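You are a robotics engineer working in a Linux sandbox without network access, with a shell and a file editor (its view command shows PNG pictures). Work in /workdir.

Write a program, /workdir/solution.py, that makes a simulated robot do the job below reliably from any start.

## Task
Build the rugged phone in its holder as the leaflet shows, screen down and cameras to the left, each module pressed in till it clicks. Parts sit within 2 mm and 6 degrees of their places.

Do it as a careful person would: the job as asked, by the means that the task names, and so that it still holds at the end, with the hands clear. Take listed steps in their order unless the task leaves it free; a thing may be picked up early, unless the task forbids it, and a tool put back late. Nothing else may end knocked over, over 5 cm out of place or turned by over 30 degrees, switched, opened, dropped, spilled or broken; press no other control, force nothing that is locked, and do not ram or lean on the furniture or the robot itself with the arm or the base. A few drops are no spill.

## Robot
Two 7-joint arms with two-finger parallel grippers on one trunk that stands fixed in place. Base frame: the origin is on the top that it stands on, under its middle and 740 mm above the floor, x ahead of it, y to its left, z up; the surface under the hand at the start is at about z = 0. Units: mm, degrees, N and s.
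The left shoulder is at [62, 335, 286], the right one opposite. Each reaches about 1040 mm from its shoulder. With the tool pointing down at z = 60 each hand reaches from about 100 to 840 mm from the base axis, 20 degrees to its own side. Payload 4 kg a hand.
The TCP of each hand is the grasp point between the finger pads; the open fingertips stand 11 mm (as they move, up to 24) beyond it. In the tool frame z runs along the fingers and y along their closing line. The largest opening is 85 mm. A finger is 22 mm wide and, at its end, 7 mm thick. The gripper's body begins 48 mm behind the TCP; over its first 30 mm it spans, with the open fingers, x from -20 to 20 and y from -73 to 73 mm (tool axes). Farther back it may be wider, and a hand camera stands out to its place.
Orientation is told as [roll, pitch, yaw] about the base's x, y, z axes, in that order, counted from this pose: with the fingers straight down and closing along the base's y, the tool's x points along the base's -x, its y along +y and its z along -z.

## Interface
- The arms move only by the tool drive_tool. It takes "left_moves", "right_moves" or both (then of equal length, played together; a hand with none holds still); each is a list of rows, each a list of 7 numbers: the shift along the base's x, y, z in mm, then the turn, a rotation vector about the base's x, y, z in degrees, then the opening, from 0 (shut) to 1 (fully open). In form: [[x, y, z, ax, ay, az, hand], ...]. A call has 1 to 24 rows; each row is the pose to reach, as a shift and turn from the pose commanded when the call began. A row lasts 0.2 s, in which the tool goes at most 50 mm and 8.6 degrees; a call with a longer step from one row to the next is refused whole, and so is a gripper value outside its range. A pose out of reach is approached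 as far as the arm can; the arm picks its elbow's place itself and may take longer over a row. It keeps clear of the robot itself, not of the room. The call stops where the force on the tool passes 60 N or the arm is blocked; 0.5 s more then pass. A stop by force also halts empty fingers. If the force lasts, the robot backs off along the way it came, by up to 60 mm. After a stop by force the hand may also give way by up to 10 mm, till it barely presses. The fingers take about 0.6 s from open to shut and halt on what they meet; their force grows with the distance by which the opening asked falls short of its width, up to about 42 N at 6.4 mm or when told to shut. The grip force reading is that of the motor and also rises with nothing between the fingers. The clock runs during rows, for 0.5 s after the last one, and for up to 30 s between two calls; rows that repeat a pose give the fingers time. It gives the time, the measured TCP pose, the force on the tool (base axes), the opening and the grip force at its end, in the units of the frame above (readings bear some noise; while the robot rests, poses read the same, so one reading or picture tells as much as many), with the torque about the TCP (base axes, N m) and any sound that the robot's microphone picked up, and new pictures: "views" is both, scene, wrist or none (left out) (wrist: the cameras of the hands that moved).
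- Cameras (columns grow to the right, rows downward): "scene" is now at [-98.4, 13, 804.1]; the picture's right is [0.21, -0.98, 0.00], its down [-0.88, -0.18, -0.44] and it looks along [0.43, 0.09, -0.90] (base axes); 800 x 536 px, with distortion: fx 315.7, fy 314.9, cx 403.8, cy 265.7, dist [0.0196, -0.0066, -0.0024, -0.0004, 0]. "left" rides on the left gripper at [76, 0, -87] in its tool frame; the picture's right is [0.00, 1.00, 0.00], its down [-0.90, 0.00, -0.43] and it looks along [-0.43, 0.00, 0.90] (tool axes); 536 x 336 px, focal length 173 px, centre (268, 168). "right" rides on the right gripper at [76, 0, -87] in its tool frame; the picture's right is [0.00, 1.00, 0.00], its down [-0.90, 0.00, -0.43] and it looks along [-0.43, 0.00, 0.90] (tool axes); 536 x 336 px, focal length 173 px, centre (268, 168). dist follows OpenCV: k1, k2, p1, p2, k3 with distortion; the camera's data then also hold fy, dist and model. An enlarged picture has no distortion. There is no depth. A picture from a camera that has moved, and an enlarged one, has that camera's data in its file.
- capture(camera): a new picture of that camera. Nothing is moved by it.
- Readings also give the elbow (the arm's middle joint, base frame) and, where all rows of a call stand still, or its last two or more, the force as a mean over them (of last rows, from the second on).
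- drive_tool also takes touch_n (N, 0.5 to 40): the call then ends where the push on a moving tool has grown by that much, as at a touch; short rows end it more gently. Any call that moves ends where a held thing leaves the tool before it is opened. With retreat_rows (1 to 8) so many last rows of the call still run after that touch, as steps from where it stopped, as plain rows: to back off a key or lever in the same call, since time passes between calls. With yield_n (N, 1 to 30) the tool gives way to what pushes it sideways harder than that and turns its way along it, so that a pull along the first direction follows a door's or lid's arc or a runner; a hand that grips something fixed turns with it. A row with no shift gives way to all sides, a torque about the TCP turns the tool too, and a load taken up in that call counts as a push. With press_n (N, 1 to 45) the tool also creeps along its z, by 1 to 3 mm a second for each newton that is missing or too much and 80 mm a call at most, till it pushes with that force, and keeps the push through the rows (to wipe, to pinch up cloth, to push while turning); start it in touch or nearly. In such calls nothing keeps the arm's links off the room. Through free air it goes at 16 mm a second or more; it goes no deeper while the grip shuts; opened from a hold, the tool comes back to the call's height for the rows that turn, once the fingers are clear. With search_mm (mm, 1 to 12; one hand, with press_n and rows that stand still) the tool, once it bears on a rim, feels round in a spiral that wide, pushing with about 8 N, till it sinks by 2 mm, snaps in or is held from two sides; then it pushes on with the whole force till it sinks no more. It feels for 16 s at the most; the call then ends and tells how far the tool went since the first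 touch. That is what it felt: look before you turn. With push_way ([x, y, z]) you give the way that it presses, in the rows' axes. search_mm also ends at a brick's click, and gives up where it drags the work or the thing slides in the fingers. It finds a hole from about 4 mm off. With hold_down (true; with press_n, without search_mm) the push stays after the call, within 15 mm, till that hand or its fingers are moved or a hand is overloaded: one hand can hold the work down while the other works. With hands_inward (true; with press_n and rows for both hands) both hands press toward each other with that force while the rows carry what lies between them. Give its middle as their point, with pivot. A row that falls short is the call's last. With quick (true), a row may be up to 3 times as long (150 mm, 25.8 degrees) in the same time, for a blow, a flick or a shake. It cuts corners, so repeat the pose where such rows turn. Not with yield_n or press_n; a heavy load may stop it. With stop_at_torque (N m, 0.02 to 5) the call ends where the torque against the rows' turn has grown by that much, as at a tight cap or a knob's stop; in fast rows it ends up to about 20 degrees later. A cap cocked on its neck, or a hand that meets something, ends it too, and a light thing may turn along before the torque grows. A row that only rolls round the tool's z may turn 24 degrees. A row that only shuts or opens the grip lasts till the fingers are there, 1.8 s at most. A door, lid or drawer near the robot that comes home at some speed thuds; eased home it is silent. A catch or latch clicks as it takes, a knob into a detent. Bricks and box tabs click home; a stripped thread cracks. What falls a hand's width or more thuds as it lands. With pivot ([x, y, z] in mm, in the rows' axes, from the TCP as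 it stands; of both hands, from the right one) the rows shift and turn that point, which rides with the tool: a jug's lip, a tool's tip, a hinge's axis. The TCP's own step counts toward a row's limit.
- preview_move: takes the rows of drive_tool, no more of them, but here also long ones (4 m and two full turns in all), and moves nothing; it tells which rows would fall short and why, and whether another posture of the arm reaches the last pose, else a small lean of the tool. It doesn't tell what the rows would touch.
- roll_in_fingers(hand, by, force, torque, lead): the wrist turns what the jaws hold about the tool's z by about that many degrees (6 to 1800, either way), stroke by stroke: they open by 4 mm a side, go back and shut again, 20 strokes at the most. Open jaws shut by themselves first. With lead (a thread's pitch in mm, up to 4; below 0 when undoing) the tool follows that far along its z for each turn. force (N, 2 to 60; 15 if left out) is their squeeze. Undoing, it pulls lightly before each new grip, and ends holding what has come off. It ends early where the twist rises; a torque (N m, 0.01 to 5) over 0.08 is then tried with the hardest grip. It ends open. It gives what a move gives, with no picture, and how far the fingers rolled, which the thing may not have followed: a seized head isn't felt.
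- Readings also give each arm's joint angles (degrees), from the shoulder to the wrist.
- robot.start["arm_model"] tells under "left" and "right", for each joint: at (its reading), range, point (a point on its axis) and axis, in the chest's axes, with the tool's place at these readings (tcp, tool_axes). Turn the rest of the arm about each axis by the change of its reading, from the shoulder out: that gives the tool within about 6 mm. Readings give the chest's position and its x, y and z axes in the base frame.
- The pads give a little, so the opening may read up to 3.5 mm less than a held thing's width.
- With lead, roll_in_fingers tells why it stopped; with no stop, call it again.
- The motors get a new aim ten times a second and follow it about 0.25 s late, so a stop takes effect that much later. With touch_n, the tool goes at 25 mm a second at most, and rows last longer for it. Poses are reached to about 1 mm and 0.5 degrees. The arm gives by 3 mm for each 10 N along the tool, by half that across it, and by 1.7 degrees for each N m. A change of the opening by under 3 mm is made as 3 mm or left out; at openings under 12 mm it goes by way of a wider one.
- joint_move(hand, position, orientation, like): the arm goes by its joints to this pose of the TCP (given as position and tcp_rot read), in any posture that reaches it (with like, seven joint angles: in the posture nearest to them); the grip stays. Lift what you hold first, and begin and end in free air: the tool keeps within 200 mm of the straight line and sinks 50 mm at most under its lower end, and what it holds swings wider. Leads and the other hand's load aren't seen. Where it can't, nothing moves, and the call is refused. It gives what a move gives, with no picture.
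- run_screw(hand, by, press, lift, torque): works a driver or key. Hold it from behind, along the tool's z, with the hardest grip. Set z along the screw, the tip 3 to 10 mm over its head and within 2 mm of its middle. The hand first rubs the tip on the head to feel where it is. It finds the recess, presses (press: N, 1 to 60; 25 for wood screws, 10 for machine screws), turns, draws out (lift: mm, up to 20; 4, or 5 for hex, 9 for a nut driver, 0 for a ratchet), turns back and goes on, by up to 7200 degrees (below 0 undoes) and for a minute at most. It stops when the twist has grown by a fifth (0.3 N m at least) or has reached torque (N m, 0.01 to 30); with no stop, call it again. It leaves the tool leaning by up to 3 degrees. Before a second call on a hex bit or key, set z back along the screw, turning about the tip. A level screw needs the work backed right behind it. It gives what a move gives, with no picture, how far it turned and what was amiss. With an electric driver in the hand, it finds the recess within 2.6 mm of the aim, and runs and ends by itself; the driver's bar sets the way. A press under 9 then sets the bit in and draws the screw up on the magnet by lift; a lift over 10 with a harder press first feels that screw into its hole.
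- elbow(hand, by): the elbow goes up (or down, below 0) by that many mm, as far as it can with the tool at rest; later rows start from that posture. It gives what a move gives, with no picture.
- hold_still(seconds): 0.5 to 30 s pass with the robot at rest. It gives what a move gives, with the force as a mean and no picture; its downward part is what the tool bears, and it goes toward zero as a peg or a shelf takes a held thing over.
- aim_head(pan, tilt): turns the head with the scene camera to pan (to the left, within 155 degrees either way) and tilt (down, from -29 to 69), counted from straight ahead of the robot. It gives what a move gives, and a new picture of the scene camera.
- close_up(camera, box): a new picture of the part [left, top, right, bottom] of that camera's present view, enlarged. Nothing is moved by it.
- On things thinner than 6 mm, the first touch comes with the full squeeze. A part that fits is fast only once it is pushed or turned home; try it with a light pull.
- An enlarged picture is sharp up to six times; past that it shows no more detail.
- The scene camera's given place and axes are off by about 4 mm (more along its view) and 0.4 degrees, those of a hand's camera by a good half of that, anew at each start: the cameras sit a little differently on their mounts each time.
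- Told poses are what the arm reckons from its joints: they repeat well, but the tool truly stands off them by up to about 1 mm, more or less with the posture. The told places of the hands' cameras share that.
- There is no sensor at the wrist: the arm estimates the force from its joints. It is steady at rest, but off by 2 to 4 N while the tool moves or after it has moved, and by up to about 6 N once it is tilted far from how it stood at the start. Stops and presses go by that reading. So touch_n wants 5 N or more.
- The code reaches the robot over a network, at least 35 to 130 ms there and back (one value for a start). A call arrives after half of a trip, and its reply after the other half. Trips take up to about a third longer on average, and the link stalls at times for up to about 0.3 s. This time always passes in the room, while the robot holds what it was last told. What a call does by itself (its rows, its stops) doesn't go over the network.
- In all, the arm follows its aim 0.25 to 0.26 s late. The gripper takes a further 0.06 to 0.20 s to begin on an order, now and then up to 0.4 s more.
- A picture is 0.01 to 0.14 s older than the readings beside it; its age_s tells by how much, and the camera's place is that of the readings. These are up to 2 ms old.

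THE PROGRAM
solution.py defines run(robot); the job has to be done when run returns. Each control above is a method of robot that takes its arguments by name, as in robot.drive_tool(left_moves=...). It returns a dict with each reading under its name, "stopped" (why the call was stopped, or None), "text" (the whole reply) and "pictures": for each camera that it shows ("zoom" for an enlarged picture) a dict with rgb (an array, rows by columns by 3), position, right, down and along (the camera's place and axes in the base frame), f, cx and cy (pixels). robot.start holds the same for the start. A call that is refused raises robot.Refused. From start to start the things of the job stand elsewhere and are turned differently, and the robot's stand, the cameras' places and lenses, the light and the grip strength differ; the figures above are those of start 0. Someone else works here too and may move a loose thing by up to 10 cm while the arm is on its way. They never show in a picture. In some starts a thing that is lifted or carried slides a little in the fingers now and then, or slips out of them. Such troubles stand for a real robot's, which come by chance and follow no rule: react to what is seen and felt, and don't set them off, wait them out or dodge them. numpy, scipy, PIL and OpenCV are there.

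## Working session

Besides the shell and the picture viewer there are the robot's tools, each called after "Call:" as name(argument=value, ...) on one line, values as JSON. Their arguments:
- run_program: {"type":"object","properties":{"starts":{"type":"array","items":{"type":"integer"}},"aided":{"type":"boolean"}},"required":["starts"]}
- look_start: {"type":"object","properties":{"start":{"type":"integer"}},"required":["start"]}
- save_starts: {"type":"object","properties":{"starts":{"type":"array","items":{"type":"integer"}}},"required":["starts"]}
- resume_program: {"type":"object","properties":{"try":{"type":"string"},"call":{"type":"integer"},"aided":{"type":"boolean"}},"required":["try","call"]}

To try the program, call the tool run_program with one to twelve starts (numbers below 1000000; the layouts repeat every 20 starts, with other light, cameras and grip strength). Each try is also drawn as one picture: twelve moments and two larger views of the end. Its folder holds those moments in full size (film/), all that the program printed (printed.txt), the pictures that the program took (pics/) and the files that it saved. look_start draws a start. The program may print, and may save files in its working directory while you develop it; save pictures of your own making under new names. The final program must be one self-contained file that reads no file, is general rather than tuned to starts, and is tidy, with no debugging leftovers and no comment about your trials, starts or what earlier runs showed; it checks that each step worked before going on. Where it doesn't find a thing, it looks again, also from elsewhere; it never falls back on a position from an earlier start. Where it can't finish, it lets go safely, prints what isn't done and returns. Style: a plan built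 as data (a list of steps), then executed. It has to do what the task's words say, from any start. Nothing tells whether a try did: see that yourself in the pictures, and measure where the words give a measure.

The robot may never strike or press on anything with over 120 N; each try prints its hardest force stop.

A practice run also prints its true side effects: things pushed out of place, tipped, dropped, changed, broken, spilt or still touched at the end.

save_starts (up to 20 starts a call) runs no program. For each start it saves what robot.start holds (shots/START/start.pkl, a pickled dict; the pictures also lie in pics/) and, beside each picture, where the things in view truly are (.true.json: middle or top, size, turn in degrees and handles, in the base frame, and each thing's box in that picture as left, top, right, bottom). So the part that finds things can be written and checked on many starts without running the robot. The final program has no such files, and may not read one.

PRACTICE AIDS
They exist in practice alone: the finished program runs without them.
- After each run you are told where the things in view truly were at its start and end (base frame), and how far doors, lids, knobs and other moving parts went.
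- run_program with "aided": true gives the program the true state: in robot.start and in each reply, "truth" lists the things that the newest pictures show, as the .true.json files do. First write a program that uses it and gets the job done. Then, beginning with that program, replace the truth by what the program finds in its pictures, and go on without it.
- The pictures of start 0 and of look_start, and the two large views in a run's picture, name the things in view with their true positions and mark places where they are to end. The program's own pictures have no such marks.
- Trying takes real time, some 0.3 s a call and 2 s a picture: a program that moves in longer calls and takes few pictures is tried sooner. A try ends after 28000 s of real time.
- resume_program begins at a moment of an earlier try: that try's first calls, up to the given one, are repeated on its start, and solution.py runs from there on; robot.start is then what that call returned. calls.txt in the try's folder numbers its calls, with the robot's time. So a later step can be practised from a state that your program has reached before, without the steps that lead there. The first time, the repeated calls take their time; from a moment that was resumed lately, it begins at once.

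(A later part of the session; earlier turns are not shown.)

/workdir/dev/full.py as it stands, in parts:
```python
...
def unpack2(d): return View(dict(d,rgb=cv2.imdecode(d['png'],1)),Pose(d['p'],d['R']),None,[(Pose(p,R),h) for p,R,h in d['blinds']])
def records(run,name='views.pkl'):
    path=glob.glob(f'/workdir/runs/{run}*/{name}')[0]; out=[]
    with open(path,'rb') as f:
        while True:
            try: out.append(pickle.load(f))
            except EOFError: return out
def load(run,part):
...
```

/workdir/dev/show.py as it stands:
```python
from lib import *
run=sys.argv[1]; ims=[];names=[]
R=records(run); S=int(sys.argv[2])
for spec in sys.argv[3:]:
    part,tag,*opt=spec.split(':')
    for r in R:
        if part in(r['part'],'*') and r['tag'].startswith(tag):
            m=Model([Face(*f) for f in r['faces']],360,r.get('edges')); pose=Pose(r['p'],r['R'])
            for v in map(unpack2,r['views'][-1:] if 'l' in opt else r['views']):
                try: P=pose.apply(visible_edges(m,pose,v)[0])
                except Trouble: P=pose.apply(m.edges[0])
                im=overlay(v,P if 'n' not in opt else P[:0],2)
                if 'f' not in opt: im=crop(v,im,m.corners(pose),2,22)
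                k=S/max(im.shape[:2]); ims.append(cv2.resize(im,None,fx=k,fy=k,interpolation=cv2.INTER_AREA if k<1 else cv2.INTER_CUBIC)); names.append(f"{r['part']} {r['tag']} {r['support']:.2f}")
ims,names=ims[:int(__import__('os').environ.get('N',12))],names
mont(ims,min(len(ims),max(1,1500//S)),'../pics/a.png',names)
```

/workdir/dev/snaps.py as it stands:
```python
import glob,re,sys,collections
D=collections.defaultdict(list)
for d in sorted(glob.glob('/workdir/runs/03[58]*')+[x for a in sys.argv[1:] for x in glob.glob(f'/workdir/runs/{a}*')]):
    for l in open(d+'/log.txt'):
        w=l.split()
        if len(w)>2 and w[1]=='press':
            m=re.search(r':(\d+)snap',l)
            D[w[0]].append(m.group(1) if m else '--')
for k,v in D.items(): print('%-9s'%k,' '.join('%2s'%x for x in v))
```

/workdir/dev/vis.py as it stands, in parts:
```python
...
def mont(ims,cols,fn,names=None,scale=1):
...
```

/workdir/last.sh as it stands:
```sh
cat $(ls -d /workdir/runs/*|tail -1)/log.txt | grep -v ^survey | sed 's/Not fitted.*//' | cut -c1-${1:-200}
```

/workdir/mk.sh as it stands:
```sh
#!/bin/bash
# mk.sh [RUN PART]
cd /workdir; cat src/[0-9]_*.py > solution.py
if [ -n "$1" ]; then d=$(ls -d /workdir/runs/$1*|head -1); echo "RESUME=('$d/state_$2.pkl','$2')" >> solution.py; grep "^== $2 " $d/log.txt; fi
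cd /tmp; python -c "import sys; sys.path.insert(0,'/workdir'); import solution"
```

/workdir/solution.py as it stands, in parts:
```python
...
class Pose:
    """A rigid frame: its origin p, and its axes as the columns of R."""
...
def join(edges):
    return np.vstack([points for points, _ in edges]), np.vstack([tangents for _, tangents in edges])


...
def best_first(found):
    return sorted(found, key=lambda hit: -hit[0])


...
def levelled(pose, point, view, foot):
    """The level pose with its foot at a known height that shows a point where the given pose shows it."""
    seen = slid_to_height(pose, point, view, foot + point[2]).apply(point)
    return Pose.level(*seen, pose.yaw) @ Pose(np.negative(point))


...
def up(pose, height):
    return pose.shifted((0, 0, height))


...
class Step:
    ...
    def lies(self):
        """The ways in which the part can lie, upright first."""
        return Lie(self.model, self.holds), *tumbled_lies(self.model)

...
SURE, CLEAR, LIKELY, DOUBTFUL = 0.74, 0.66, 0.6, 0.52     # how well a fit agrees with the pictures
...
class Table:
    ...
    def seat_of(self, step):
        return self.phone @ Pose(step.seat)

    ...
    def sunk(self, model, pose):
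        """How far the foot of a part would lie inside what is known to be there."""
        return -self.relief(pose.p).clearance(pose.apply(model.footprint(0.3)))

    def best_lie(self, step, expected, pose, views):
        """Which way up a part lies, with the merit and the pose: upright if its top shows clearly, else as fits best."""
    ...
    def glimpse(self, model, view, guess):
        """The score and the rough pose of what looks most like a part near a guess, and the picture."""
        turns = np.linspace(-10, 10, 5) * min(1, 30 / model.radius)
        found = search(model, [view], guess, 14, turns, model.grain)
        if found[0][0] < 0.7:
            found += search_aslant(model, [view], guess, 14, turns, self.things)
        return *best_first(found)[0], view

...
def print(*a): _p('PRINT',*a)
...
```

Call:
resume_program(try="038_start59", call=930)

```text
start 59: the program ran to its end; ended at 1492 s after 40 calls; force stops 0; side effects: none; picture: runs/045_start59/film.png
truly, at the start (base frame, mm): screen frame middle [234.0, 30.0, 16.0], turned -84.0 degrees; earpiece middle [302.0, 348.0, 16.0], turned -91.0 degrees; antenna block middle [369.0, 303.0, 16.0], turned -91.0 degrees; main board middle [272.0, -240.0, 16.0], turned -60.0 degrees; charge board middle [363.0, 355.0, 16.0], turned -80.0 degrees; loudspeaker middle [256.0, 186.0, 16.0], turned -83.0 degrees; copper shield middle [374.0, 251.0, 15.0], turned -86.0 degrees; card module middle [251.0, 238.0, 15.0], turned -79.0 degrees; large camera middle [307.0, 296.0, 17.0], turned -85.0 degrees; medium camera middle [240.0, 342.0, 16.0], turned -91.0 degrees; small camera middle [380.0, 199.0, 16.0], turned -84.0 degrees; phone cell middle [199.0, -281.0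, 17.0], turned -61.0 degrees; charging coil middle [233.0, -349.0, 14.0], turned -58.0 degrees; red power link middle [313.0, 239.0, 17.0], turned -84.0 degrees; orange bridge ribbon middle [316.0, -334.0, 17.0], turned -62.0 degrees; green back cover middle [485.0, -42.0, 7.0], turned -97.0 degrees
truly, at the end (base frame, mm): screen frame middle [373.0, -20.0, 23.0], turned -90.0 degrees; vibration coin motor middle [355.0, 47.0, 26.0], turned -98.0 degrees; earpiece middle [373.0, 47.0, 27.0], turned -90.0 degrees; antenna block middle [391.0, 47.0, 27.0], turned -90.0 degrees; main board middle [373.0, 15.0, 27.0], turned -90.0 degrees; charge board middle [386.0, -79.0, 27.0], turned -90.0 degrees; loudspeaker middle [360.0, -79.0, 27.0], turned -90.0 degrees; card module middle [356.0, 11.0, 28.0], turned -90.0 degrees; large camera middle [356.0, 126.0, 4.0], turned -89.0 degrees; medium camera middle [323.0, 114.0, 3.0], turned -89.0 degrees; phone cell middle [373.0, -38.0, 28.0], turned -90.0 degrees; charging coil middle [363.0, -44.0, 32.0], turned -90.0 degrees; orange bridge ribbon middle [385.0, -39.0, 29.0], turned -90.0 degrees; green back cover middle [373.0, -20.0, 31.0], turned -90.0 degrees; camera window middle [373.0, 31.0, 38.0], turned -90.0 degrees; fingerprint reader middle [373.0, 4.0, 38.0], turned -79.0 degrees
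```

```bash
cd /workdir && ./last.sh
```

```text
== window call 899 real 700
1454 window phone l (373.7 -19.8 20.79 y-89.4 t0.3) s=0.55  
1457 window first l (369.4 30.4 37.00 y-89.6 t0.0) s=0.82  
1460 window second l (369.5 30.4 37.01 y-88.2 t1.7) s=0.93 0 
1468 window seated l (369.8 30.6 37.00 y-88.3 t1.5) s=0.94 [0.55 -3.11 1.00 | -1.5 0.1 1.1] 
1477 window seated l (372.7 31.2 37.00 y-89.5 t0.6) s=0.97 [-0.06 -0.19 1.00 | -0.6 -0.1 -0.1] 
window press [0.4 0.7] -0.7:10 -0.5:16 -0.4:21 -0.1:27 0.9:32snap 1.0:38 
END real 744
```

```bash
cd /workdir && python dev/ev.py 038_start59 medium large | cut -c1-150; cd dev; python - <<'E'
from full import *
ims=[];names=[]
for run,part in (('038_start59','cover'),('038_start59','window'),('045_start59','window')):
    r=[r for r in records(run) if r['part']==part and r['tag']=='phone'][0]
    ims.append(cv2.resize(unpack2(r['views'][0]).rgb,(500,313))); names.append(run+part)
mont(ims,3,'../pics/a.png',names)
E
ls -la ../runs/045_start59/film ../runs/038_start59/film | head -40
```

```text
## 038_start59 20 steps END real 1994
medium call 472 real 846
726 medium phone r (372.4 -21.2 19.62 y-90.1 t0.6) s=0.69  
735 medium first r (239.4 340.7 13.00 y-90.5 t0.0) s=0.91  
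736 medium second r (239.8 340.6 12.46 y-91.1 t1.9) s=0.90 0 
746 medium gripped r  [0.08 0.13 26.20 | t0.2] u 0 21 w10.9 g21 F[0 0 0]
754 medium in hand r (372.6 30.1 41.11 y-89.8 t0.5) s=1.00 [0.11 0.36 0.00 | 0.4 -0.1 0.1] 
760 medium down r  [-0.17 -0.06 -0.26 | 0.0 0.1 -0.1] 2.54 w10.9 g21 F[-1  1  0]
760 medium in hand r (372.3 29.7 28.73 y-90.0 t0.7) s=1.00 [-0.01 0.10 0.00 | 0.8 0.1 -0.1] 
763 medium seated r (372.0 30.0 27.00 y-90.1 t0.6) s=0.99 [-0.17 -0.14 1.00 | 0.6 -0.2 -0.0] 
medium press [-0.2 0.6] 0.2:6 1.1:9snap 1.2:15 
large call 510 real 889
786 large phone r (372.3 -21.0 20.09 y-89.6 t0.4) s=0.83  
793 large first r (306.3 294.9 13.00 y-85.6 t0.0) s=0.92  
794 large second r (306.1 295.3 12.83 y-85.8 t1.3) s=0.84 0 
806 large gripped r  [-0.24 -0.09 26.50 | t0.2] u 0 23 w13.1 g21 F[ 0  1 -1]
STOPPED 808.1 drive_tool [fit, place, carry_over, follow, drive] stopped in row 8 (right hand): the held thing left the tool; the comma [array([346., 
PRINT large camera: the right arm did not finish a move: stopped in row 8 (right hand): the held thing left the tool; the commanded pose is now the me
HITS 3 [(0, 332, 276, 2, 80, 0, 0.88), (1, 334, 277, 13, 80, 0, 0.65), (2, 366, 301, 2, 91, 0, 0.49), (2, 342, 274, 2, 167, 0, 0.46)]
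833 large first r (332.1 276.9 2.00 y-100.0 t0.0) s=0.92  
834 large second r (332.8 276.6 5.91 y-101.6 t0.7) s=0.82 0 
846 large gripped r  [0.25 0.18 26.80 | t0.2] u 0 23 w12.8 g16 F[0 2 1]
853 large in hand r (355.0 29.6 42.17 y-90.4 t0.2) s=0.82 [0.37 0.24 0.00 | 0.2 -0.0 -0.9] 
858 large down r  [-0.09 0.09 -0.18 | -0.0 0.2 0.2] 2.02 w12.8 g21 F[-1 -1  0]
858 large in hand r (354.7 30.0 28.42 y-90.0 t0.4) s=0.79 [-0.00 0.03 0.00 | 0.2 0.0 -0.2] 
862 large seated r (354.9 30.2 27.00 y-88.3 t0.4) s=0.99 [-0.35 -0.03 1.00 | -0.4 -0.1 1.3] 
large press [-0.2 -0.8] 0.0:6 0.3:12 1.4:17snap 1.5:23 
../runs/038_start59/film:
total 3124
drwxr-xr-x 2 agent agent   4096 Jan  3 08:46 .
drwxr-xr-x 4 agent agent   4096 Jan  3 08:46 ..
-rw-r--r-- 1 agent agent 278159 Jan  1  1970 00_0s.png
-rw-r--r-- 1 agent agent 255041 Jan  1  1970 01_86s.png
-rw-r--r-- 1 agent agent 266227 Jan  1  1970 02_124s.png
-rw-r--r-- 1 agent agent 267577 Jan  1  1970 03_195s.png
-rw-r--r-- 1 agent agent 264665 Jan  1  1970 04_317s.png
-rw-r--r-- 1 agent agent 259390 Jan  1  1970 05_437s.png
-rw-r--r-- 1 agent agent 269527 Jan  1  1970 06_669s.png
-rw-r--r-- 1 agent agent 264318 Jan  1  1970 07_875s.png
-rw-r--r-- 1 agent agent 263745 Jan  1  1970 08_1078s.png
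-rw-r--r-- 1 agent agent 251208 Jan  1  1970 09_1337s.png
-rw-r--r-- 1 agent agent 252374 Jan  1  1970 10_1561s.png
-rw-r--r-- 1 agent agent 274561 Jan  1  1970 11_1912s.png

../runs/045_start59/film:
total 3112
drwxr-xr-x 2 agent agent   4096 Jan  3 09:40 .
drwxr-xr-x 4 agent agent   4096 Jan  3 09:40 ..
-rw-r--r-- 1 agent agent 273283 Jan  1  1970 00_490s.png
-rw-r--r-- 1 agent agent 261312 Jan  1  1970 01_543s.png
-rw-r--r-- 1 agent agent 264535 Jan  1  1970 02_606s.png
-rw-r--r-- 1 agent agent 270555 Jan  1  1970 03_677s.png
-rw-r--r-- 1 agent agent 254636 Jan  1  1970 04_753s.png
-rw-r--r-- 1 agent agent 255644 Jan  1  1970 05_838s.png
-rw-r--r-- 1 agent agent 256086 Jan  1  1970 06_930s.png
-rw-r--r-- 1 agent agent 253993 Jan  1  1970 07_1033s.png
-rw-r--r-- 1 agent agent 264807 Jan  1  1970 08_1146s.png
-rw-r--r-- 1 agent agent 260825 Jan  1  1970 09_1272s.png
-rw-r--r-- 1 agent agent 262533 Jan  1  1970 10_1411s.png
-rw-r--r-- 1 agent agent 273846 Jan  1  1970 11_1492s.png
```

View /workdir/pics/a.png

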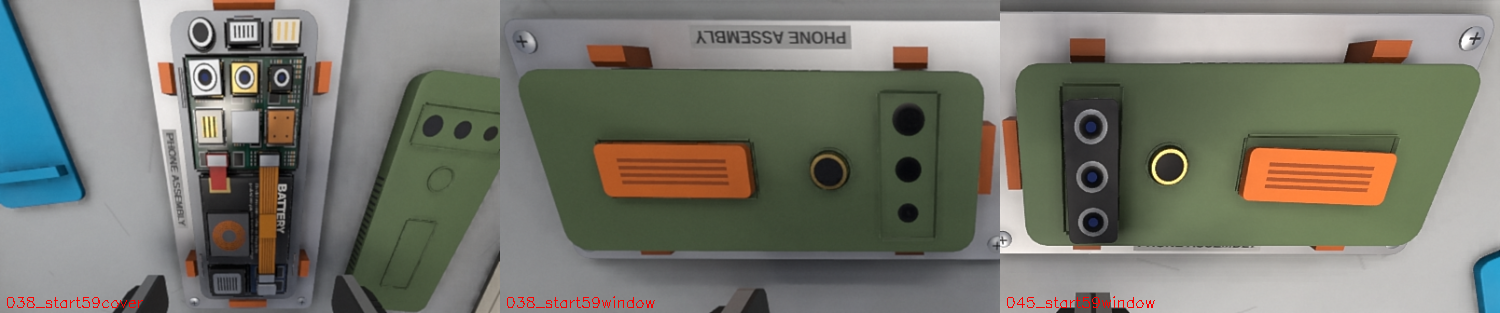

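```bash
cd /workdir/dev && cat > fp.py <<'E'
from full import *
for run in sys.argv[1:]:
    out=[]
    for r in records(run):
        if r['tag']!='phone': continue
        t,step=load(run,r['part']); V=[unpack2(v) for v in r['views']]
        t.phone=levelled(Pose(r['p'],r['R']),step.seat,V[0],20); g=up(t.seat_of(step),1)
        score,pose,first=best_first([t.glimpse(step.model,v,g) for v in V])[0]
        if score<0.35: out.append(step.part+':-'); continue
        lie,merit,pose=t.best_lie(step,step.lies[0],pose,V if first is V[0] else V[::-1]); sunk=t.sunk(lie.model,pose)
        ok=merit>=LIKELY and not(not lie.tumbled and merit<SURE and sunk>2.8)
        out.append('%s:%s%d/%.2f/%.0f'%(step.part,'FALSE'*int(ok),step.lies.index(lie),merit,sunk))
    print(run,' '.join(out),flush=True)
E
export OMP_NUM_THREADS=1 OPENBLAS_NUM_THREADS=1; nohup python fp.py 038_start52 038_start60 > /tmp/fp.txt 2>&1 &
cd ..; ./mk.sh; tail -2 solution.py
```

```text
        Fitting.__init__=_i4
    _run(Spy()); _p('END real',round(_time.time()-_T0))
```

Call:
run_program(starts=[64,65,66,67,68,69,70,71,72,73,74,75])

```text
start 64: the program ran to its end; ended at 1510 s after 928 calls; force stops 0; side effects: none; picture: runs/046_start64/film.png
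truly, at the start (base frame, mm): screen frame middle [220.0, -3.0, 16.0], turned -95.0 degrees; earpiece middle [348.0, 335.0, 16.0], turned -112.0 degrees; main board middle [367.0, -212.0, 16.0], turned -116.0 degrees; charge board middle [408.0, 319.0, 16.0], turned -101.0 degrees; loudspeaker middle [248.0, 200.0, 16.0], turned -104.0 degrees; copper shield middle [381.0, 218.0, 15.0], turned -107.0 degrees; card module middle [261.0, 250.0, 15.0], turned -100.0 degrees; large camera middle [335.0, 284.0, 17.0], turned -106.0 degrees; medium camera middle [288.0, 351.0, 16.0], turned -112.0 degrees; small camera middle [368.0, 168.0, 16.0], turned -105.0 degrees; phone cell middle [292.0, -174.0, 17.0], turned -117.0 degrees; charging coil middle [255.0, -240.0, 14.0], turned -115.0 degrees; red power link middle [320.0, 228.0, 17.0], turned -105.0 degrees; orange bridge ribbon middle [314.0, -301.0, 17.0], turned -119.0 degrees; green back cover middle [469.0, 32.0, 7.0], turned -81.0 degrees; camera window middle [239.0, -302.0, 15.0], turned -113.0 degrees
truly, at the end (base frame, mm): screen frame middle [373.0, 30.0, 23.0], turned -90.0 degrees; earpiece middle [373.0, 98.0, 27.0], turned -90.0 degrees; main board middle [373.0, 66.0, 27.0], turned -89.0 degrees; charge board middle [386.0, -28.0, 27.0], turned -90.0 degrees; loudspeaker middle [360.0, -28.0, 27.0], turned -90.0 degrees; copper shield middle [390.0, 62.0, 28.0], turned -90.0 degrees; card module middle [356.0, 61.0, 28.0], turned -90.0 degrees; large camera middle [356.0, 81.0, 29.0], turned -89.0 degrees; medium camera middle [373.0, 81.0, 29.0], turned -90.0 degrees; phone cell middle [373.0, 12.0, 28.0], turned -90.0 degrees; charging coil middle [363.0, 6.0, 32.0], turned -89.0 degrees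; red power link middle [360.0, 40.0, 29.0], turned -90.0 degrees; orange bridge ribbon middle [386.0, 12.0, 29.0], turned -90.0 degrees; green back cover middle [373.0, 30.0, 31.0], turned -90.0 degrees; camera window middle [373.0, 81.0, 38.0], turned -90.0 degrees; fingerprint reader middle [373.0, 54.0, 38.0], turned -101.0 degrees

start 65: the program ran to its end; ended at 1535 s after 902 calls; force stops 0; side effects: none; picture: runs/046_start65/film.png
truly, at the start (base frame, mm): screen frame middle [228.0, -21.0, 16.0], turned -74.0 degrees; earpiece middle [397.0, 321.0, 16.0], turned -83.0 degrees; main board middle [301.0, -248.0, 16.0], turned -77.0 degrees; charge board middle [457.0, 337.0, 16.0], turned -71.0 degrees; loudspeaker middle [375.0, 155.0, 16.0], turned -74.0 degrees; copper shield middle [483.0, 236.0, 15.0], turned -78.0 degrees; card module middle [362.0, 205.0, 15.0], turned -70.0 degrees; large camera middle [410.0, 271.0, 17.0], turned -77.0 degrees; medium camera middle [337.0, 306.0, 16.0], turned -83.0 degrees; small camera middle [495.0, 186.0, 16.0], turned -75.0 degrees; phone cell middle [219.0, -265.0, 17.0], turned -79.0 degrees; charging coil middle [231.0, -340.0, 14.0], turned -76.0 degrees; red power link middle [424.0, 215.0, 17.0], turned -76.0 degrees; orange bridge ribbon middle [315.0, -351.0, 17.0], turned -80.0 degrees; green back cover middle [478.0, 31.0, 7.0], turned -87.0 degrees; camera window middle [257.0, -398.0, 15.0], turned -74.0 degrees
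truly, at the end (base frame, mm): screen frame middle [373.0, -20.0, 23.0], turned -90.0 degrees; earpiece middle [373.0, 48.0, 27.0], turned -90.0 degrees; main board middle [373.0, 16.0, 27.0], turned -90.0 degrees; charge board middle [386.0, -78.0, 27.0], turned -92.0 degrees; loudspeaker middle [360.0, -78.0, 27.0], turned -90.0 degrees; copper shield middle [390.0, 12.0, 28.0], turned -90.0 degrees; card module middle [356.0, 12.0, 28.0], turned -91.0 degrees; large camera middle [356.0, 31.0, 29.0], turned -89.0 degrees; medium camera middle [373.0, 31.0, 29.0], turned -90.0 degrees; red power link middle [359.0, -9.0, 29.0], turned -90.0 degrees; green back cover middle [373.0, -20.0, 31.0], turned -90.0 degrees; camera window middle [373.0, 31.0, 38.0], turned -90.0 degrees; fingerprint reader middle [373.0, 4.0, 38.0], turned -73.0 degrees; orange finger grip middle [373.0, -48.0, 38.0], turned -90.0 degrees

start 66: the program ran to its end; ended at 1405 s after 879 calls; force stops 0; side effects: none; picture: runs/046_start66/film.png
truly, at the start (base frame, mm): screen frame middle [209.0, -41.0, 16.0], turned -108.0 degrees; earpiece middle [245.0, 315.0, 16.0], turned -73.0 degrees; main board middle [363.0, -236.0, 16.0], turned -85.0 degrees; charge board middle [302.0, 340.0, 16.0], turned -61.0 degrees; loudspeaker middle [253.0, 147.0, 16.0], turned -64.0 degrees; copper shield middle [345.0, 246.0, 15.0], turned -68.0 degrees; card module middle [232.0, 194.0, 15.0], turned -60.0 degrees; large camera middle [267.0, 267.0, 17.0], turned -67.0 degrees; medium camera middle [189.0, 289.0, 16.0], turned -73.0 degrees; phone cell middle [279.0, -242.0, 17.0], turned -87.0 degrees; charging coil middle [280.0, -318.0, 14.0], turned -84.0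 degrees; red power link middle [291.0, 215.0, 17.0], turned -66.0 degrees; orange bridge ribbon middle [362.0, -340.0, 17.0], turned -88.0 degrees; green back cover middle [462.0, 15.0, 7.0], turned -83.0 degrees; camera window middle [298.0, -379.0, 15.0], turned -82.0 degrees; fingerprint reader middle [310.0, 173.0, 15.0], turned -72.0 degrees
truly, at the end (base frame, mm): screen frame middle [373.0, -20.0, 23.0], turned -90.0 degrees; earpiece middle [373.0, 48.0, 27.0], turned -91.0 degrees; main board middle [373.0, 16.0, 27.0], turned -90.0 degrees; charge board middle [386.0, -78.0, 27.0], turned -89.0 degrees; loudspeaker middle [360.0, -78.0, 27.0], turned -90.0 degrees; copper shield middle [390.0, 12.0, 28.0], turned -89.0 degrees; card module middle [356.0, 12.0, 28.0], turned -90.0 degrees; large camera middle [356.0, 31.0, 29.0], turned -89.0 degrees; phone cell middle [373.0, -38.0, 28.0], turned -90.0 degrees; charging coil middle [363.0, -44.0, 32.0], turned -90.0 degrees; red power link middle [359.0, -9.0, 29.0], turned -90.0 degrees; orange bridge ribbon middle [385.0, -38.0, 29.0], turned -90.0 degrees; green back cover middle [373.0, -20.0, 31.0], turned -90.0 degrees; camera window middle [373.0, 31.0, 38.0], turned -90.0 degrees; fingerprint reader middle [373.0, 4.0, 38.0], turned -72.0 degrees; orange finger grip middle [373.0, -48.0, 38.0], turned -90.0 degrees

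start 67: the program ran to its end; ended at 1460 s after 880 calls; force stops 0; side effects: none; picture: runs/046_start67/film.png
truly, at the start (base frame, mm): screen frame middle [212.0, 200.0, 16.0], turned -64.0 degrees; antenna block middle [332.0, 444.0, 16.0], turned -126.0 degrees; main board middle [232.0, -20.0, 16.0], turned -77.0 degrees; charge board middle [358.0, 489.0, 16.0], turned -115.0 degrees; copper shield middle [307.0, 398.0, 15.0], turned -121.0 degrees; large camera middle [278.0, 474.0, 17.0], turned -120.0 degrees; small camera middle [282.0, 353.0, 16.0], turned -119.0 degrees; phone cell middle [150.0, -38.0, 17.0], turned -79.0 degrees; charging coil middle [162.0, -113.0, 14.0], turned -76.0 degrees; orange bridge ribbon middle [246.0, -124.0, 17.0], turned -80.0 degrees; green back cover middle [484.0, 125.0, 7.0], turned -95.0 degrees; camera window middle [188.0, -171.0, 15.0], turned -74.0 degrees; fingerprint reader middle [228.0, 383.0, 15.0], turned -125.0 degrees; orange finger grip middle [297.0, -113.0, 15.0], turned -77.0 degrees; large parts board middle [223.0, -85.0, 7.0], turned -78.0 degrees; small parts board middle [266.0, 451.0, 7.0], turned -119.0 degrees
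truly, at the end (base frame, mm): screen frame middle [373.0, 180.0, 23.0], turned -90.0 degrees; antenna block middle [391.0, 248.0, 27.0], turned -90.0 degrees; charge board middle [386.0, 122.0, 27.0], turned -91.0 degrees; green back cover middle [373.0, 180.0, 31.0], turned -90.0 degrees; camera window middle [373.0, 231.0, 38.0], turned -90.0 degrees; fingerprint reader middle [373.0, 204.0, 38.0], turned -116.0 degrees; orange finger grip middle [373.0, 152.0, 38.0], turned -90.0 degrees

start 68: the program ran to its end; ended at 1462 s after 894 calls; force stops 0; side effects: none; picture: runs/046_start68/film.png
truly, at the start (base frame, mm): screen frame middle [214.0, -9.0, 16.0], turned -104.0 degrees; earpiece middle [364.0, 289.0, 16.0], turned -123.0 degrees; antenna block middle [397.0, 216.0, 16.0], turned -123.0 degrees; main board middle [286.0, -206.0, 16.0], turned -66.0 degrees; charge board middle [420.0, 262.0, 16.0], turned -111.0 degrees; loudspeaker middle [240.0, 176.0, 16.0], turned -114.0 degrees; copper shield middle [375.0, 169.0, 15.0], turned -118.0 degrees; card module middle [263.0, 223.0, 15.0], turned -110.0 degrees; large camera middle [341.0, 242.0, 17.0], turned -117.0 degrees; medium camera middle [308.0, 316.0, 16.0], turned -123.0 degrees; small camera middle [352.0, 122.0, 16.0], turned -115.0 degrees; phone cell middle [209.0, -239.0, 17.0], turned -68.0 degrees; charging coil middle [235.0, -311.0, 14.0], turned -65.0 degrees; red power link middle [316.0, 190.0, 17.0], turned -116.0 degrees; orange bridge ribbon middle [319.0, -305.0, 17.0], turned -69.0 degrees; green back cover middle [486.0, -42.0, 7.0], turned -98.0 degrees
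truly, at the end (base frame, mm): screen frame middle [373.0, -20.0, 23.0], turned -90.0 degrees; earpiece middle [373.0, 47.0, 27.0], turned -90.0 degrees; antenna block middle [391.0, 47.0, 27.0], turned -91.0 degrees; charge board middle [386.0, -79.0, 27.0], turned -91.0 degrees; copper shield middle [390.0, 11.0, 28.0], turned -90.0 degrees; large camera middle [356.0, 31.0, 29.0], turned -89.0 degrees; small camera middle [389.0, 30.0, 29.0], turned -90.0 degrees; orange bridge ribbon middle [385.0, -39.0, 29.0], turned -90.0 degrees; green back cover middle [373.0, -20.0, 31.0], turned -90.0 degrees; camera window middle [373.0, 31.0, 38.0], turned -90.0 degrees; fingerprint reader middle [373.0, 4.0, 38.0], turned -112.0 degrees; orange finger grip middle [373.0, -48.0, 38.0], turned -90.0 degrees

start 69: the program ran to its end; ended at 1774 s after 795 calls; force stops 0; side effects: none; picture: runs/046_start69/film.png
truly, at the start (base frame, mm): screen frame middle [138.0, -111.0, 16.0], turned -17.0 degrees; earpiece middle [82.0, 192.0, 16.0], turned -50.0 degrees; antenna block middle [162.0, 202.0, 16.0], turned -49.0 degrees; main board middle [382.0, -242.0, 16.0], turned -83.0 degrees; charge board middle [124.0, 237.0, 16.0], turned -38.0 degrees; loudspeaker middle [156.0, 41.0, 16.0], turned -41.0 degrees; copper shield middle [201.0, 167.0, 15.0], turned -44.0 degrees; card module middle [117.0, 76.0, 15.0], turned -37.0 degrees; large camera middle [121.0, 156.0, 17.0], turned -44.0 degrees; medium camera middle [40.0, 146.0, 16.0], turned -50.0 degrees; phone cell middle [298.0, -250.0, 17.0], turned -85.0 degrees; charging coil middle [302.0, -326.0, 14.0], turned -82.0 degrees; red power link middle [163.0, 117.0, 17.0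], turned -43.0 degrees; orange bridge ribbon middle [385.0, -346.0, 17.0], turned -86.0 degrees; green back cover middle [350.0, 35.0, 7.0], turned -55.0 degrees; camera window middle [322.0, -387.0, 15.0], turned -80.0 degrees
truly, at the end (base frame, mm): screen frame middle [278.0, -33.0, 23.0], turned -45.0 degrees; earpiece middle [232.0, 11.0, 28.0], turned 150.0 degrees; antenna block middle [243.0, 27.0, 27.0], turned -45.0 degrees; main board middle [382.0, -242.0, 16.0], turned -83.0 degrees; charge board middle [124.0, 237.0, 16.0], turned -38.0 degrees; loudspeaker middle [156.0, 41.0, 16.0], turned -41.0 degrees; copper shield middle [201.0, 167.0, 15.0], turned -44.0 degrees; card module middle [117.0, 76.0, 15.0], turned -37.0 degrees; large camera middle [121.0, 156.0, 17.0], turned -44.0 degrees; medium camera middle [40.0, 146.0, 16.0], turned -50.0 degrees; small camera middle [239.0, 132.0, 16.0], turned -42.0 degrees; phone cell middle [298.0, -250.0, 17.0], turned -85.0 degrees; charging coil middle [302.0, -326.0, 14.0], turned -82.0 degrees; red power link middle [164.0, 117.0, 17.0], turned -42.0 degrees; orange bridge ribbon middle [385.0, -346.0, 17.0], turned -86.0 degrees; green back cover middle [350.0, 35.0, 7.0], turned -55.0 degrees

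start 70: the program ran to its end; ended at 1480 s after 893 calls; force stops 0; side effects: none; picture: runs/046_start70/film.png
truly, at the start (base frame, mm): screen frame middle [252.0, -71.0, 16.0], turned -70.0 degrees; earpiece middle [277.0, 326.0, 16.0], turned -74.0 degrees; antenna block middle [354.0, 303.0, 16.0], turned -74.0 degrees; main board middle [365.0, -260.0, 16.0], turned -84.0 degrees; charge board middle [334.0, 351.0, 16.0], turned -63.0 degrees; loudspeaker middle [281.0, 158.0, 16.0], turned -65.0 degrees; copper shield middle [375.0, 255.0, 15.0], turned -69.0 degrees; card module middle [261.0, 206.0, 15.0], turned -61.0 degrees; large camera middle [297.0, 278.0, 17.0], turned -68.0 degrees; medium camera middle [220.0, 302.0, 16.0], turned -74.0 degrees; phone cell middle [282.0, -267.0, 17.0], turned -86.0 degrees; charging coil middle [284.0, -344.0, 14.0], turned -83.0 degrees; red power link middle [320.0, 225.0, 17.0], turned -67.0 degrees; orange bridge ribbon middle [366.0, -364.0, 17.0], turned -87.0 degrees; green back cover middle [473.0, 0.0, 7.0], turned -86.0 degrees; camera window middle [304.0, -404.0, 15.0], turned -81.0 degrees
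truly, at the end (base frame, mm): screen frame middle [373.0, -20.0, 23.0], turned -90.0 degrees; earpiece middle [373.0, 48.0, 27.0], turned -90.0 degrees; antenna block middle [391.0, 48.0, 27.0], turned -90.0 degrees; main board middle [373.0, 16.0, 27.0], turned -90.0 degrees; charge board middle [386.0, -78.0, 27.0], turned -90.0 degrees; loudspeaker middle [360.0, -78.0, 27.0], turned -91.0 degrees; copper shield middle [390.0, 12.0, 28.0], turned -90.0 degrees; card module middle [356.0, 12.0, 28.0], turned -90.0 degrees; large camera middle [356.0, 31.0, 29.0], turned -89.0 degrees; phone cell middle [373.0, -38.0, 28.0], turned -90.0 degrees; charging coil middle [363.0, -44.0, 32.0], turned -90.0 degrees; red power link middle [359.0, -9.0, 29.0], turned -91.0 degrees; orange bridge ribbon middle [385.0, -38.0, 29.0], turned -90.0 degrees; green back cover middle [373.0, -20.0, 31.0], turned -90.0 degrees; camera window middle [373.0, 31.0, 38.0], turned -90.0 degrees; fingerprint reader middle [373.0, 4.0, 38.0], turned -75.0 degrees

start 71: the program ran to its end; ended at 1416 s after 881 calls; force stops 0; side effects: none; picture: runs/046_start71/film.png
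truly, at the start (base frame, mm): screen frame middle [231.0, -71.0, 16.0], turned -102.0 degrees; earpiece middle [240.0, 326.0, 16.0], turned -65.0 degrees; antenna block middle [320.0, 316.0, 16.0], turned -64.0 degrees; main board middle [286.0, -242.0, 16.0], turned -74.0 degrees; charge board middle [292.0, 359.0, 16.0], turned -53.0 degrees; loudspeaker middle [272.0, 161.0, 16.0], turned -56.0 degrees; copper shield middle [348.0, 272.0, 15.0], turned -59.0 degrees; card module middle [244.0, 205.0, 15.0], turned -52.0 degrees; large camera middle [268.0, 282.0, 17.0], turned -58.0 degrees; medium camera middle [188.0, 292.0, 16.0], turned -65.0 degrees; small camera middle [376.0, 228.0, 16.0], turned -57.0 degrees; phone cell middle [205.0, -263.0, 17.0], turned -76.0 degrees; charging coil middle [220.0, -338.0, 14.0], turned -73.0 degrees; red power link middle [299.0, 233.0, 17.0], turned -58.0 degrees; orange bridge ribbon middle [304.0, -344.0, 17.0], turned -77.0 degrees; green back cover middle [469.0, -35.0, 7.0], turned -91.0 degrees
truly, at the end (base frame, mm): screen frame middle [373.0, -20.0, 23.0], turned -90.0 degrees; earpiece middle [373.0, 48.0, 27.0], turned -90.0 degrees; main board middle [373.0, 16.0, 27.0], turned -90.0 degrees; charge board middle [386.0, -78.0, 27.0], turned -90.0 degrees; loudspeaker middle [360.0, -78.0, 27.0], turned -90.0 degrees; copper shield middle [390.0, 12.0, 28.0], turned -90.0 degrees; card module middle [356.0, 12.0, 28.0], turned -90.0 degrees; large camera middle [356.0, 31.0, 29.0], turned -89.0 degrees; medium camera middle [373.0, 31.0, 29.0], turned -89.0 degrees; phone cell middle [373.0, -38.0, 28.0], turned -90.0 degrees; charging coil middle [363.0, -44.0, 32.0], turned -89.0 degrees; red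 power link middle [359.0, -9.0, 29.0], turned -90.0 degrees; orange bridge ribbon middle [385.0, -38.0, 29.0], turned -90.0 degrees; green back cover middle [373.0, -20.0, 31.0], turned -90.0 degrees; camera window middle [373.0, 31.0, 38.0], turned -90.0 degrees; fingerprint reader middle [373.0, 4.0, 38.0], turned -54.0 degrees

start 72: the program ran to its end; ended at 1502 s after 910 calls; force stops 0; side effects: none; picture: runs/046_start72/film.png
truly, at the start (base frame, mm): screen frame middle [184.0, 129.0, 16.0], turned -117.0 degrees; vibration coin motor middle [254.0, 420.0, 15.0], turned -77.0 degrees; earpiece middle [298.0, 488.0, 16.0], turned -80.0 degrees; antenna block middle [373.0, 457.0, 16.0], turned -79.0 degrees; main board middle [240.0, -42.0, 16.0], turned -87.0 degrees; charge board middle [357.0, 507.0, 16.0], turned -68.0 degrees; loudspeaker middle [286.0, 321.0, 16.0], turned -71.0 degrees; copper shield middle [388.0, 408.0, 15.0], turned -74.0 degrees; card module middle [270.0, 370.0, 15.0], turned -67.0 degrees; large camera middle [314.0, 439.0, 17.0], turned -74.0 degrees; medium camera middle [239.0, 469.0, 16.0], turned -80.0 degrees; small camera middle [404.0, 358.0, 16.0], turned -72.0 degrees; phone cell middle [156.0, -46.0, 17.0], turned -88.0 degrees; charging coil middle [156.0, -122.0, 14.0], turned -85.0 degrees; red power link middle [331.0, 383.0, 17.0], turned -73.0 degrees; orange bridge ribbon middle [237.0, -146.0, 17.0], turned -89.0 degrees
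truly, at the end (base frame, mm): screen frame middle [323.0, 130.0, 23.0], turned -90.0 degrees; earpiece middle [323.0, 197.0, 27.0], turned -90.0 degrees; main board middle [323.0, 165.0, 27.0], turned -90.0 degrees; charge board middle [336.0, 71.0, 27.0], turned -90.0 degrees; loudspeaker middle [310.0, 71.0, 27.0], turned -90.0 degrees; copper shield middle [340.0, 161.0, 28.0], turned -90.0 degrees; card module middle [306.0, 161.0, 28.0], turned -90.0 degrees; large camera middle [306.0, 181.0, 29.0], turned -92.0 degrees; medium camera middle [323.0, 181.0, 29.0], turned -90.0 degrees; red power link middle [309.0, 140.0, 29.0], turned -90.0 degrees; green back cover middle [323.0, 130.0, 31.0], turned -90.0 degrees; camera window middle [323.0, 181.0, 38.0], turned -90.0 degrees; fingerprint reader middle [323.0, 154.0, 38.0], turned -75.0 degrees; orange finger grip middle [323.0, 102.0, 38.0], turned -90.0 degrees

start 73: the program did not end by itself; ended at 40 s after 26 calls; force stops 0; side effects: none; picture: runs/046_start73/film.png
truly, at the start (base frame, mm): screen frame middle [236.0, -35.0, 16.0], turned -80.0 degrees; earpiece middle [269.0, 315.0, 16.0], turned -73.0 degrees; antenna block middle [347.0, 292.0, 16.0], turned -73.0 degrees; main board middle [328.0, -262.0, 16.0], turned -127.0 degrees; charge board middle [326.0, 340.0, 16.0], turned -62.0 degrees; loudspeaker middle [276.0, 147.0, 16.0], turned -64.0 degrees; copper shield middle [368.0, 245.0, 15.0], turned -68.0 degrees; card module middle [255.0, 194.0, 15.0], turned -61.0 degrees; large camera middle [291.0, 267.0, 17.0], turned -67.0 degrees; phone cell middle [262.0, -211.0, 17.0], turned -129.0 degrees; charging coil middle [212.0, -268.0, 14.0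], turned -126.0 degrees; red power link middle [314.0, 214.0, 17.0], turned -66.0 degrees; orange bridge ribbon middle [258.0, -339.0, 17.0], turned -130.0 degrees; green back cover middle [467.0, -46.0, 7.0], turned -80.0 degrees; camera window middle [185.0, -326.0, 15.0], turned -124.0 degrees; fingerprint reader middle [333.0, 172.0, 15.0], turned -72.0 degrees
truly, at the end (base frame, mm): screen frame middle [236.0, -35.0, 16.0], turned -80.0 degrees; earpiece middle [269.0, 315.0, 16.0], turned -73.0 degrees; antenna block middle [347.0, 292.0, 16.0], turned -73.0 degrees; main board middle [328.0, -262.0, 16.0], turned -127.0 degrees; charge board middle [326.0, 340.0, 16.0], turned -62.0 degrees; loudspeaker middle [276.0, 147.0, 16.0], turned -64.0 degrees; copper shield middle [368.0, 245.0, 15.0], turned -68.0 degrees; card module middle [255.0, 194.0, 15.0], turned -61.0 degrees; large camera middle [291.0, 267.0, 17.0], turned -67.0 degrees; small camera middle [390.0, 198.0, 16.0], turned -66.0 degrees; phone cell middle [262.0, -211.0, 17.0], turned -129.0 degrees; charging coil middle [212.0, -268.0, 14.0], turned -126.0 degrees; red power link middle [314.0, 214.0, 17.0], turned -66.0 degrees; orange bridge ribbon middle [258.0, -339.0, 17.0], turned -130.0 degrees; green back cover middle [467.0, -46.0, 7.0], turned -80.0 degrees; camera window middle [185.0, -326.0, 15.0], turned -124.0 degrees

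start 74: the program ran to its end; ended at 1457 s after 881 calls; force stops 0; side effects: none; picture: runs/046_start74/film.png
truly, at the start (base frame, mm): screen frame middle [218.0, 171.0, 16.0], turned -53.0 degrees; vibration coin motor middle [234.0, 462.0, 15.0], turned -125.0 degrees; earpiece middle [314.0, 475.0, 16.0], turned -128.0 degrees; antenna block middle [341.0, 399.0, 16.0], turned -127.0 degrees; main board middle [302.0, -51.0, 16.0], turned -115.0 degrees; charge board middle [368.0, 444.0, 16.0], turned -116.0 degrees; loudspeaker middle [182.0, 372.0, 16.0], turned -119.0 degrees; copper shield middle [315.0, 354.0, 15.0], turned -122.0 degrees; card module middle [208.0, 417.0, 15.0], turned -115.0 degrees; large camera middle [288.0, 431.0, 17.0], turned -122.0 degrees; medium camera middle [261.0, 507.0, 16.0], turned -128.0 degrees; small camera middle [289.0, 309.0, 16.0], turned -120.0 degrees; phone cell middle [226.0, -14.0, 17.0], turned -117.0 degrees; charging coil middle [189.0, -81.0, 14.0], turned -114.0 degrees; red power link middle [258.0, 380.0, 17.0], turned -121.0 degrees; orange bridge ribbon middle [249.0, -141.0, 17.0], turned -118.0 degrees
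truly, at the end (base frame, mm): screen frame middle [373.0, 180.0, 23.0], turned -90.0 degrees; vibration coin motor middle [355.0, 248.0, 26.0], turned -125.0 degrees; earpiece middle [373.0, 248.0, 27.0], turned -90.0 degrees; main board middle [373.0, 216.0, 27.0], turned -90.0 degrees; charge board middle [386.0, 122.0, 27.0], turned -91.0 degrees; copper shield middle [390.0, 212.0, 28.0], turned -90.0 degrees; large camera middle [356.0, 231.0, 29.0], turned -90.0 degrees; medium camera middle [373.0, 231.0, 29.0], turned -90.0 degrees; small camera middle [389.0, 231.0, 29.0], turned -90.0 degrees; phone cell middle [373.0, 162.0, 28.0], turned -90.0 degrees; red power link middle [360.0, 191.0, 29.0], turned -90.0 degrees; green back cover middle [373.0, 180.0, 31.0], turned -90.0 degrees; camera window middle [373.0, 231.0, 38.0], turned -90.0 degrees; fingerprint reader middle [373.0, 204.0, 38.0], turned -117.0 degrees; orange finger grip middle [373.0, 152.0, 38.0], turned -90.0 degrees

start 75: the program ran to its end; ended at 1643 s after 960 calls; force stops 0; side effects: none; picture: runs/046_start75/film.png
truly, at the start (base frame, mm): screen frame middle [256.0, 85.0, 16.0], turned -94.0 degrees; vibration coin motor middle [360.0, 270.0, 15.0], turned -99.0 degrees; earpiece middle [425.0, 318.0, 16.0], turned -101.0 degrees; main board middle [400.0, -192.0, 16.0], turned -117.0 degrees; charge board middle [487.0, 313.0, 16.0], turned -90.0 degrees; loudspeaker middle [352.0, 167.0, 16.0], turned -93.0 degrees; copper shield middle [480.0, 210.0, 15.0], turned -96.0 degrees; card module middle [356.0, 219.0, 15.0], turned -89.0 degrees; large camera middle [422.0, 266.0, 17.0], turned -95.0 degrees; medium camera middle [364.0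, 322.0, 16.0], turned -102.0 degrees; phone cell middle [326.0, -153.0, 17.0], turned -118.0 degrees; charging coil middle [287.0, -219.0, 14.0], turned -115.0 degrees; red power link middle [417.0, 208.0, 17.0], turned -95.0 degrees; orange bridge ribbon middle [345.0, -281.0, 17.0], turned -119.0 degrees; green back cover middle [473.0, 10.0, 7.0], turned -103.0 degrees; camera window middle [271.0, -280.0, 15.0], turned -113.0 degrees
truly, at the end (base frame, mm): screen frame middle [373.0, 30.0, 23.0], turned -90.0 degrees; earpiece middle [373.0, 97.0, 27.0], turned -90.0 degrees; main board middle [373.0, 65.0, 27.0], turned -90.0 degrees; charge board middle [386.0, -29.0, 27.0], turned -89.0 degrees; loudspeaker middle [360.0, -29.0, 27.0], turned -90.0 degrees; copper shield middle [390.0, 61.0, 28.0], turned -90.0 degrees; card module middle [356.0, 61.0, 28.0], turned -89.0 degrees; large camera middle [356.0, 81.0, 29.0], turned -89.0 degrees; medium camera middle [373.0, 81.0, 29.0], turned -89.0 degrees; phone cell middle [373.0, 12.0, 28.0], turned -90.0 degrees; charging coil middle [363.0, 6.0, 32.0], turned -89.0 degrees; red power link middle [359.0, 40.0, 29.0], turned -90.0 degrees; orange bridge ribbon middle [385.0, 11.0, 29.0], turned -90.0 degrees; green back cover middle [373.0, 30.0, 31.0], turned -90.0 degrees; camera window middle [373.0, 81.0, 38.0], turned -90.0 degrees; fingerprint reader middle [373.0, 54.0, 38.0], turned -96.0 degrees
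```

```bash
cd /workdir; W=600 python dev/ev.py 046; tail -12 runs/046_start73/printed.txt; cat /tmp/fp.txt; python dev/snaps.py 046 | cut -c1-10,83-
```

```text
## 046_start64 20 steps END real 1914
   cell : SLIP L0 z0 .82 grip SLIP L0 z0 .80 OK
   cover : ?n survey L0 z0 .72 OK
## 046_start65 20 steps END real 1871
## 046_start66 20 steps END real 1788
## 046_start67 20 steps END real 1885
## 046_start68 20 steps END real 1878
   cover : SLIP L0 z-0 .72 OK
## 046_start69 3 steps END real 2314
   earpiece : SLIP L2 z5 .84 top.29 L0 z4 t3 .69 ?n L2 z5 .85 top.29 L0 z4 t3 .68 ?n L1 z10 t8 .39 ? L3 z16 .65 top.25 L1 z22 .57 ? L2 z5 .85 top.29 L0 z4 t3 .68 ?n L2 z21 t3 .39 ? L1 z43 t7 .49 ? L2 z16 .46 ? survey L2 z6 .83 top.29 L0 z4 .69 L2 z14 t8 .53 ? L1 z8 t3 .60 ? REFUSED joint_move ! finish a move: out of reach L1 z32 .24 ? L2 z5 .84 top.29 L0 z4 t4 .68 L0 z4 t19 .66 grip !t has not landed on its seat ?n L0 z25 t7 .48 ? L2 z16 t3 .40 ? L2 z52 t8 .45 ? L3 z20 t3 .36 ? L3 z15 t11 .33 ? L3 z10 .49 ? L1 z9 .36 ? L2 z13 t6 .48 ? L3 z10 .23 ? survey L2 z57 .40 ? REFUSED joint_move ! finish a move: out  ... 7 ? STOP:it is not to be seen.
## 046_start70 20 steps END real 1800
## 046_start71 20 steps END real 1836
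## 046_start72 20 steps END real 1862
   card : SLIP L0 z13 .96 OK
   coil : SLIP L0 z6 .91 OK
## 046_start73 0 steps 
## 046_start74 20 steps END real 1849
   cell : SLIP L0 z0 .80 OK
## 046_start75 20 steps END real 1969
   grip : SLIP ?n ?n ?n L1 z8 .25 ? L0 z1 .98 OK
038_start52 frame:- antenna:FALSE1/0.77/1 earpiece:FALSE1/0.76/3 motor:FALSE2/0.68/2 board:- speaker:FALSE1/0.63/5 charge:- card:FALSE1/0.80/-2 shield:FALSE1/0.68/6 small:FALSE1/0.81/5 medium:FALSE1/0.76/-18 large:0/0.50/8 cell:0/0.41/-9 ribbon:- link:FALSE2/0.73/-2 coil:- cover:- grip:- reader:- window:-
038_start60 frame:- antenna:- earpiece:FALSE1/0.81/1 motor:0/0.53/-27 board:- speaker:FALSE1/0.60/6 charge:- card:FALSE1/0.75/3 shield:FALSE2/0.62/-23 small:- medium:FALSE1/0.77/-15 large:0/0.52/10 cell:0/0.42/12 ribbon:- link:FALSE2/0.74/-4 coil:- cover:- grip:- reader:- window:FALSE1/0.63/-6
frame     -- -- -- -- -- -- -- -- -- -- --
antenna    8  7  7  9  6 13 13  6 13  4 17
earpiece   8 27 24 30 19 11 15 21 35 27
motor     24  8  9  8  7  6 22 12  6  8
board     23 37 25 24 27 24 18 43 21 30
speaker   20 28 16 30 27 22  6 22 27 15
charge    25 16 23 49 20 20 25 24 21 17 41
card      18 26 21 28 23 20 30 21 18
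shield    27 24 25 21 23 16 25 18 20
small     15 11  6 18  8  6 11 13  7 14
medium     6 18  7 18 11  6 12  9  5
large      5 30 21 17 24 17 25 20 26
cell      11 22 18 18 21 20 20 14 21 15 15
ribbon    10 13 12  6  6 11 10  8 17
link      24 26 21 15 16 25 33 27 24
coil      22 28 34 33 34 26 47 25 29
cover     16 20 31 21 29 33 22 15 21
grip      14 23 29 22 16 28 27  9 20
reader    17 26 21 22 18 28 25 23 18
window    26 28 29 22 19 35 16 24
```

```bash
cd /workdir && python dev/ev.py 046_start69 earpiece | head -24 | cut -c1-150; cd dev; N=12 python show.py 046_start69 240 earpiece:second
```

```text
## 046_start69 3 steps END real 2314
earpiece call 105 real 691
220 earpiece phone r (277.9 -32.2 20.22 y-45.1 t0.1) s=0.95  
228 earpiece first r (81.5 192.1 13.00 y-46.5 t0.0) s=0.80  
231 earpiece second r (82.1 192.0 12.36 y-49.1 t1.1) s=0.91 0 
242 earpiece gripped r  [3.33 -0.06 26.30 | t12.8] v 13 24 w14.0 g18 F[ 0  0 -2]
STOPPED 244.9 drive_tool [fit, place, carry_over, follow, drive] stopped in row 14 (right hand): the held thing left the tool; the comm [array([148., 
PRINT earpiece: the right arm did not finish a move: stopped in row 14 (right hand): the held thing left the tool; the commanded pose is now the measu
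HITS 3 [(2, 135, 116, 13, 134, 0, 0.82), (2, 135, 115, 2, 134, 0, 0.82), (2, 135, 115, 2, 130, 0, 0.73), (3, 132, 113, 2, 135, 0, 0.7)]
273 earpiece first r (134.8 114.1 2.00 y-45.9 t0.0) s=0.78  
276 earpiece second r (134.5 114.8 4.88 y-43.5 t1.4) s=0.84 2 
276 earpiece top r (136.0 113.2 8.97 y-43.5 t90.0) s=0.29  
296 earpiece first r (134.8 114.9 5.00 y136.5 t0.0) s=0.78  
300 earpiece second r (136.0 113.0 4.10 y137.4 t3.3) s=0.69 0 
318 earpiece phone r (277.7 -32.1 20.26 y-45.1 t0.1) s=0.99  
325 earpiece first r (136.1 115.7 13.00 y-38.4 t0.0) s=0.26  
PRINT earpiece: it is not where it was seen
340 earpiece first r (134.8 114.1 2.00 y-45.9 t0.0) s=0.76  
343 earpiece second r (134.5 114.9 5.42 y-43.6 t1.2) s=0.85 2 
343 earpiece top r (136.3 113.0 8.97 y-43.6 t90.0) s=0.29  
363 earpiece first r (134.5 114.7 5.00 y136.4 t0.0) s=0.77  
366 earpiece second r (136.2 112.8 4.44 y135.9 t3.0) s=0.68 0 
393 earpiece phone l (277.1 -33.2 20.87 y-45.5 t0.5) s=0.97  
400 earpiece first l (135.0 115.5 13.00 y-49.1 t0.0) s=0.27  
```

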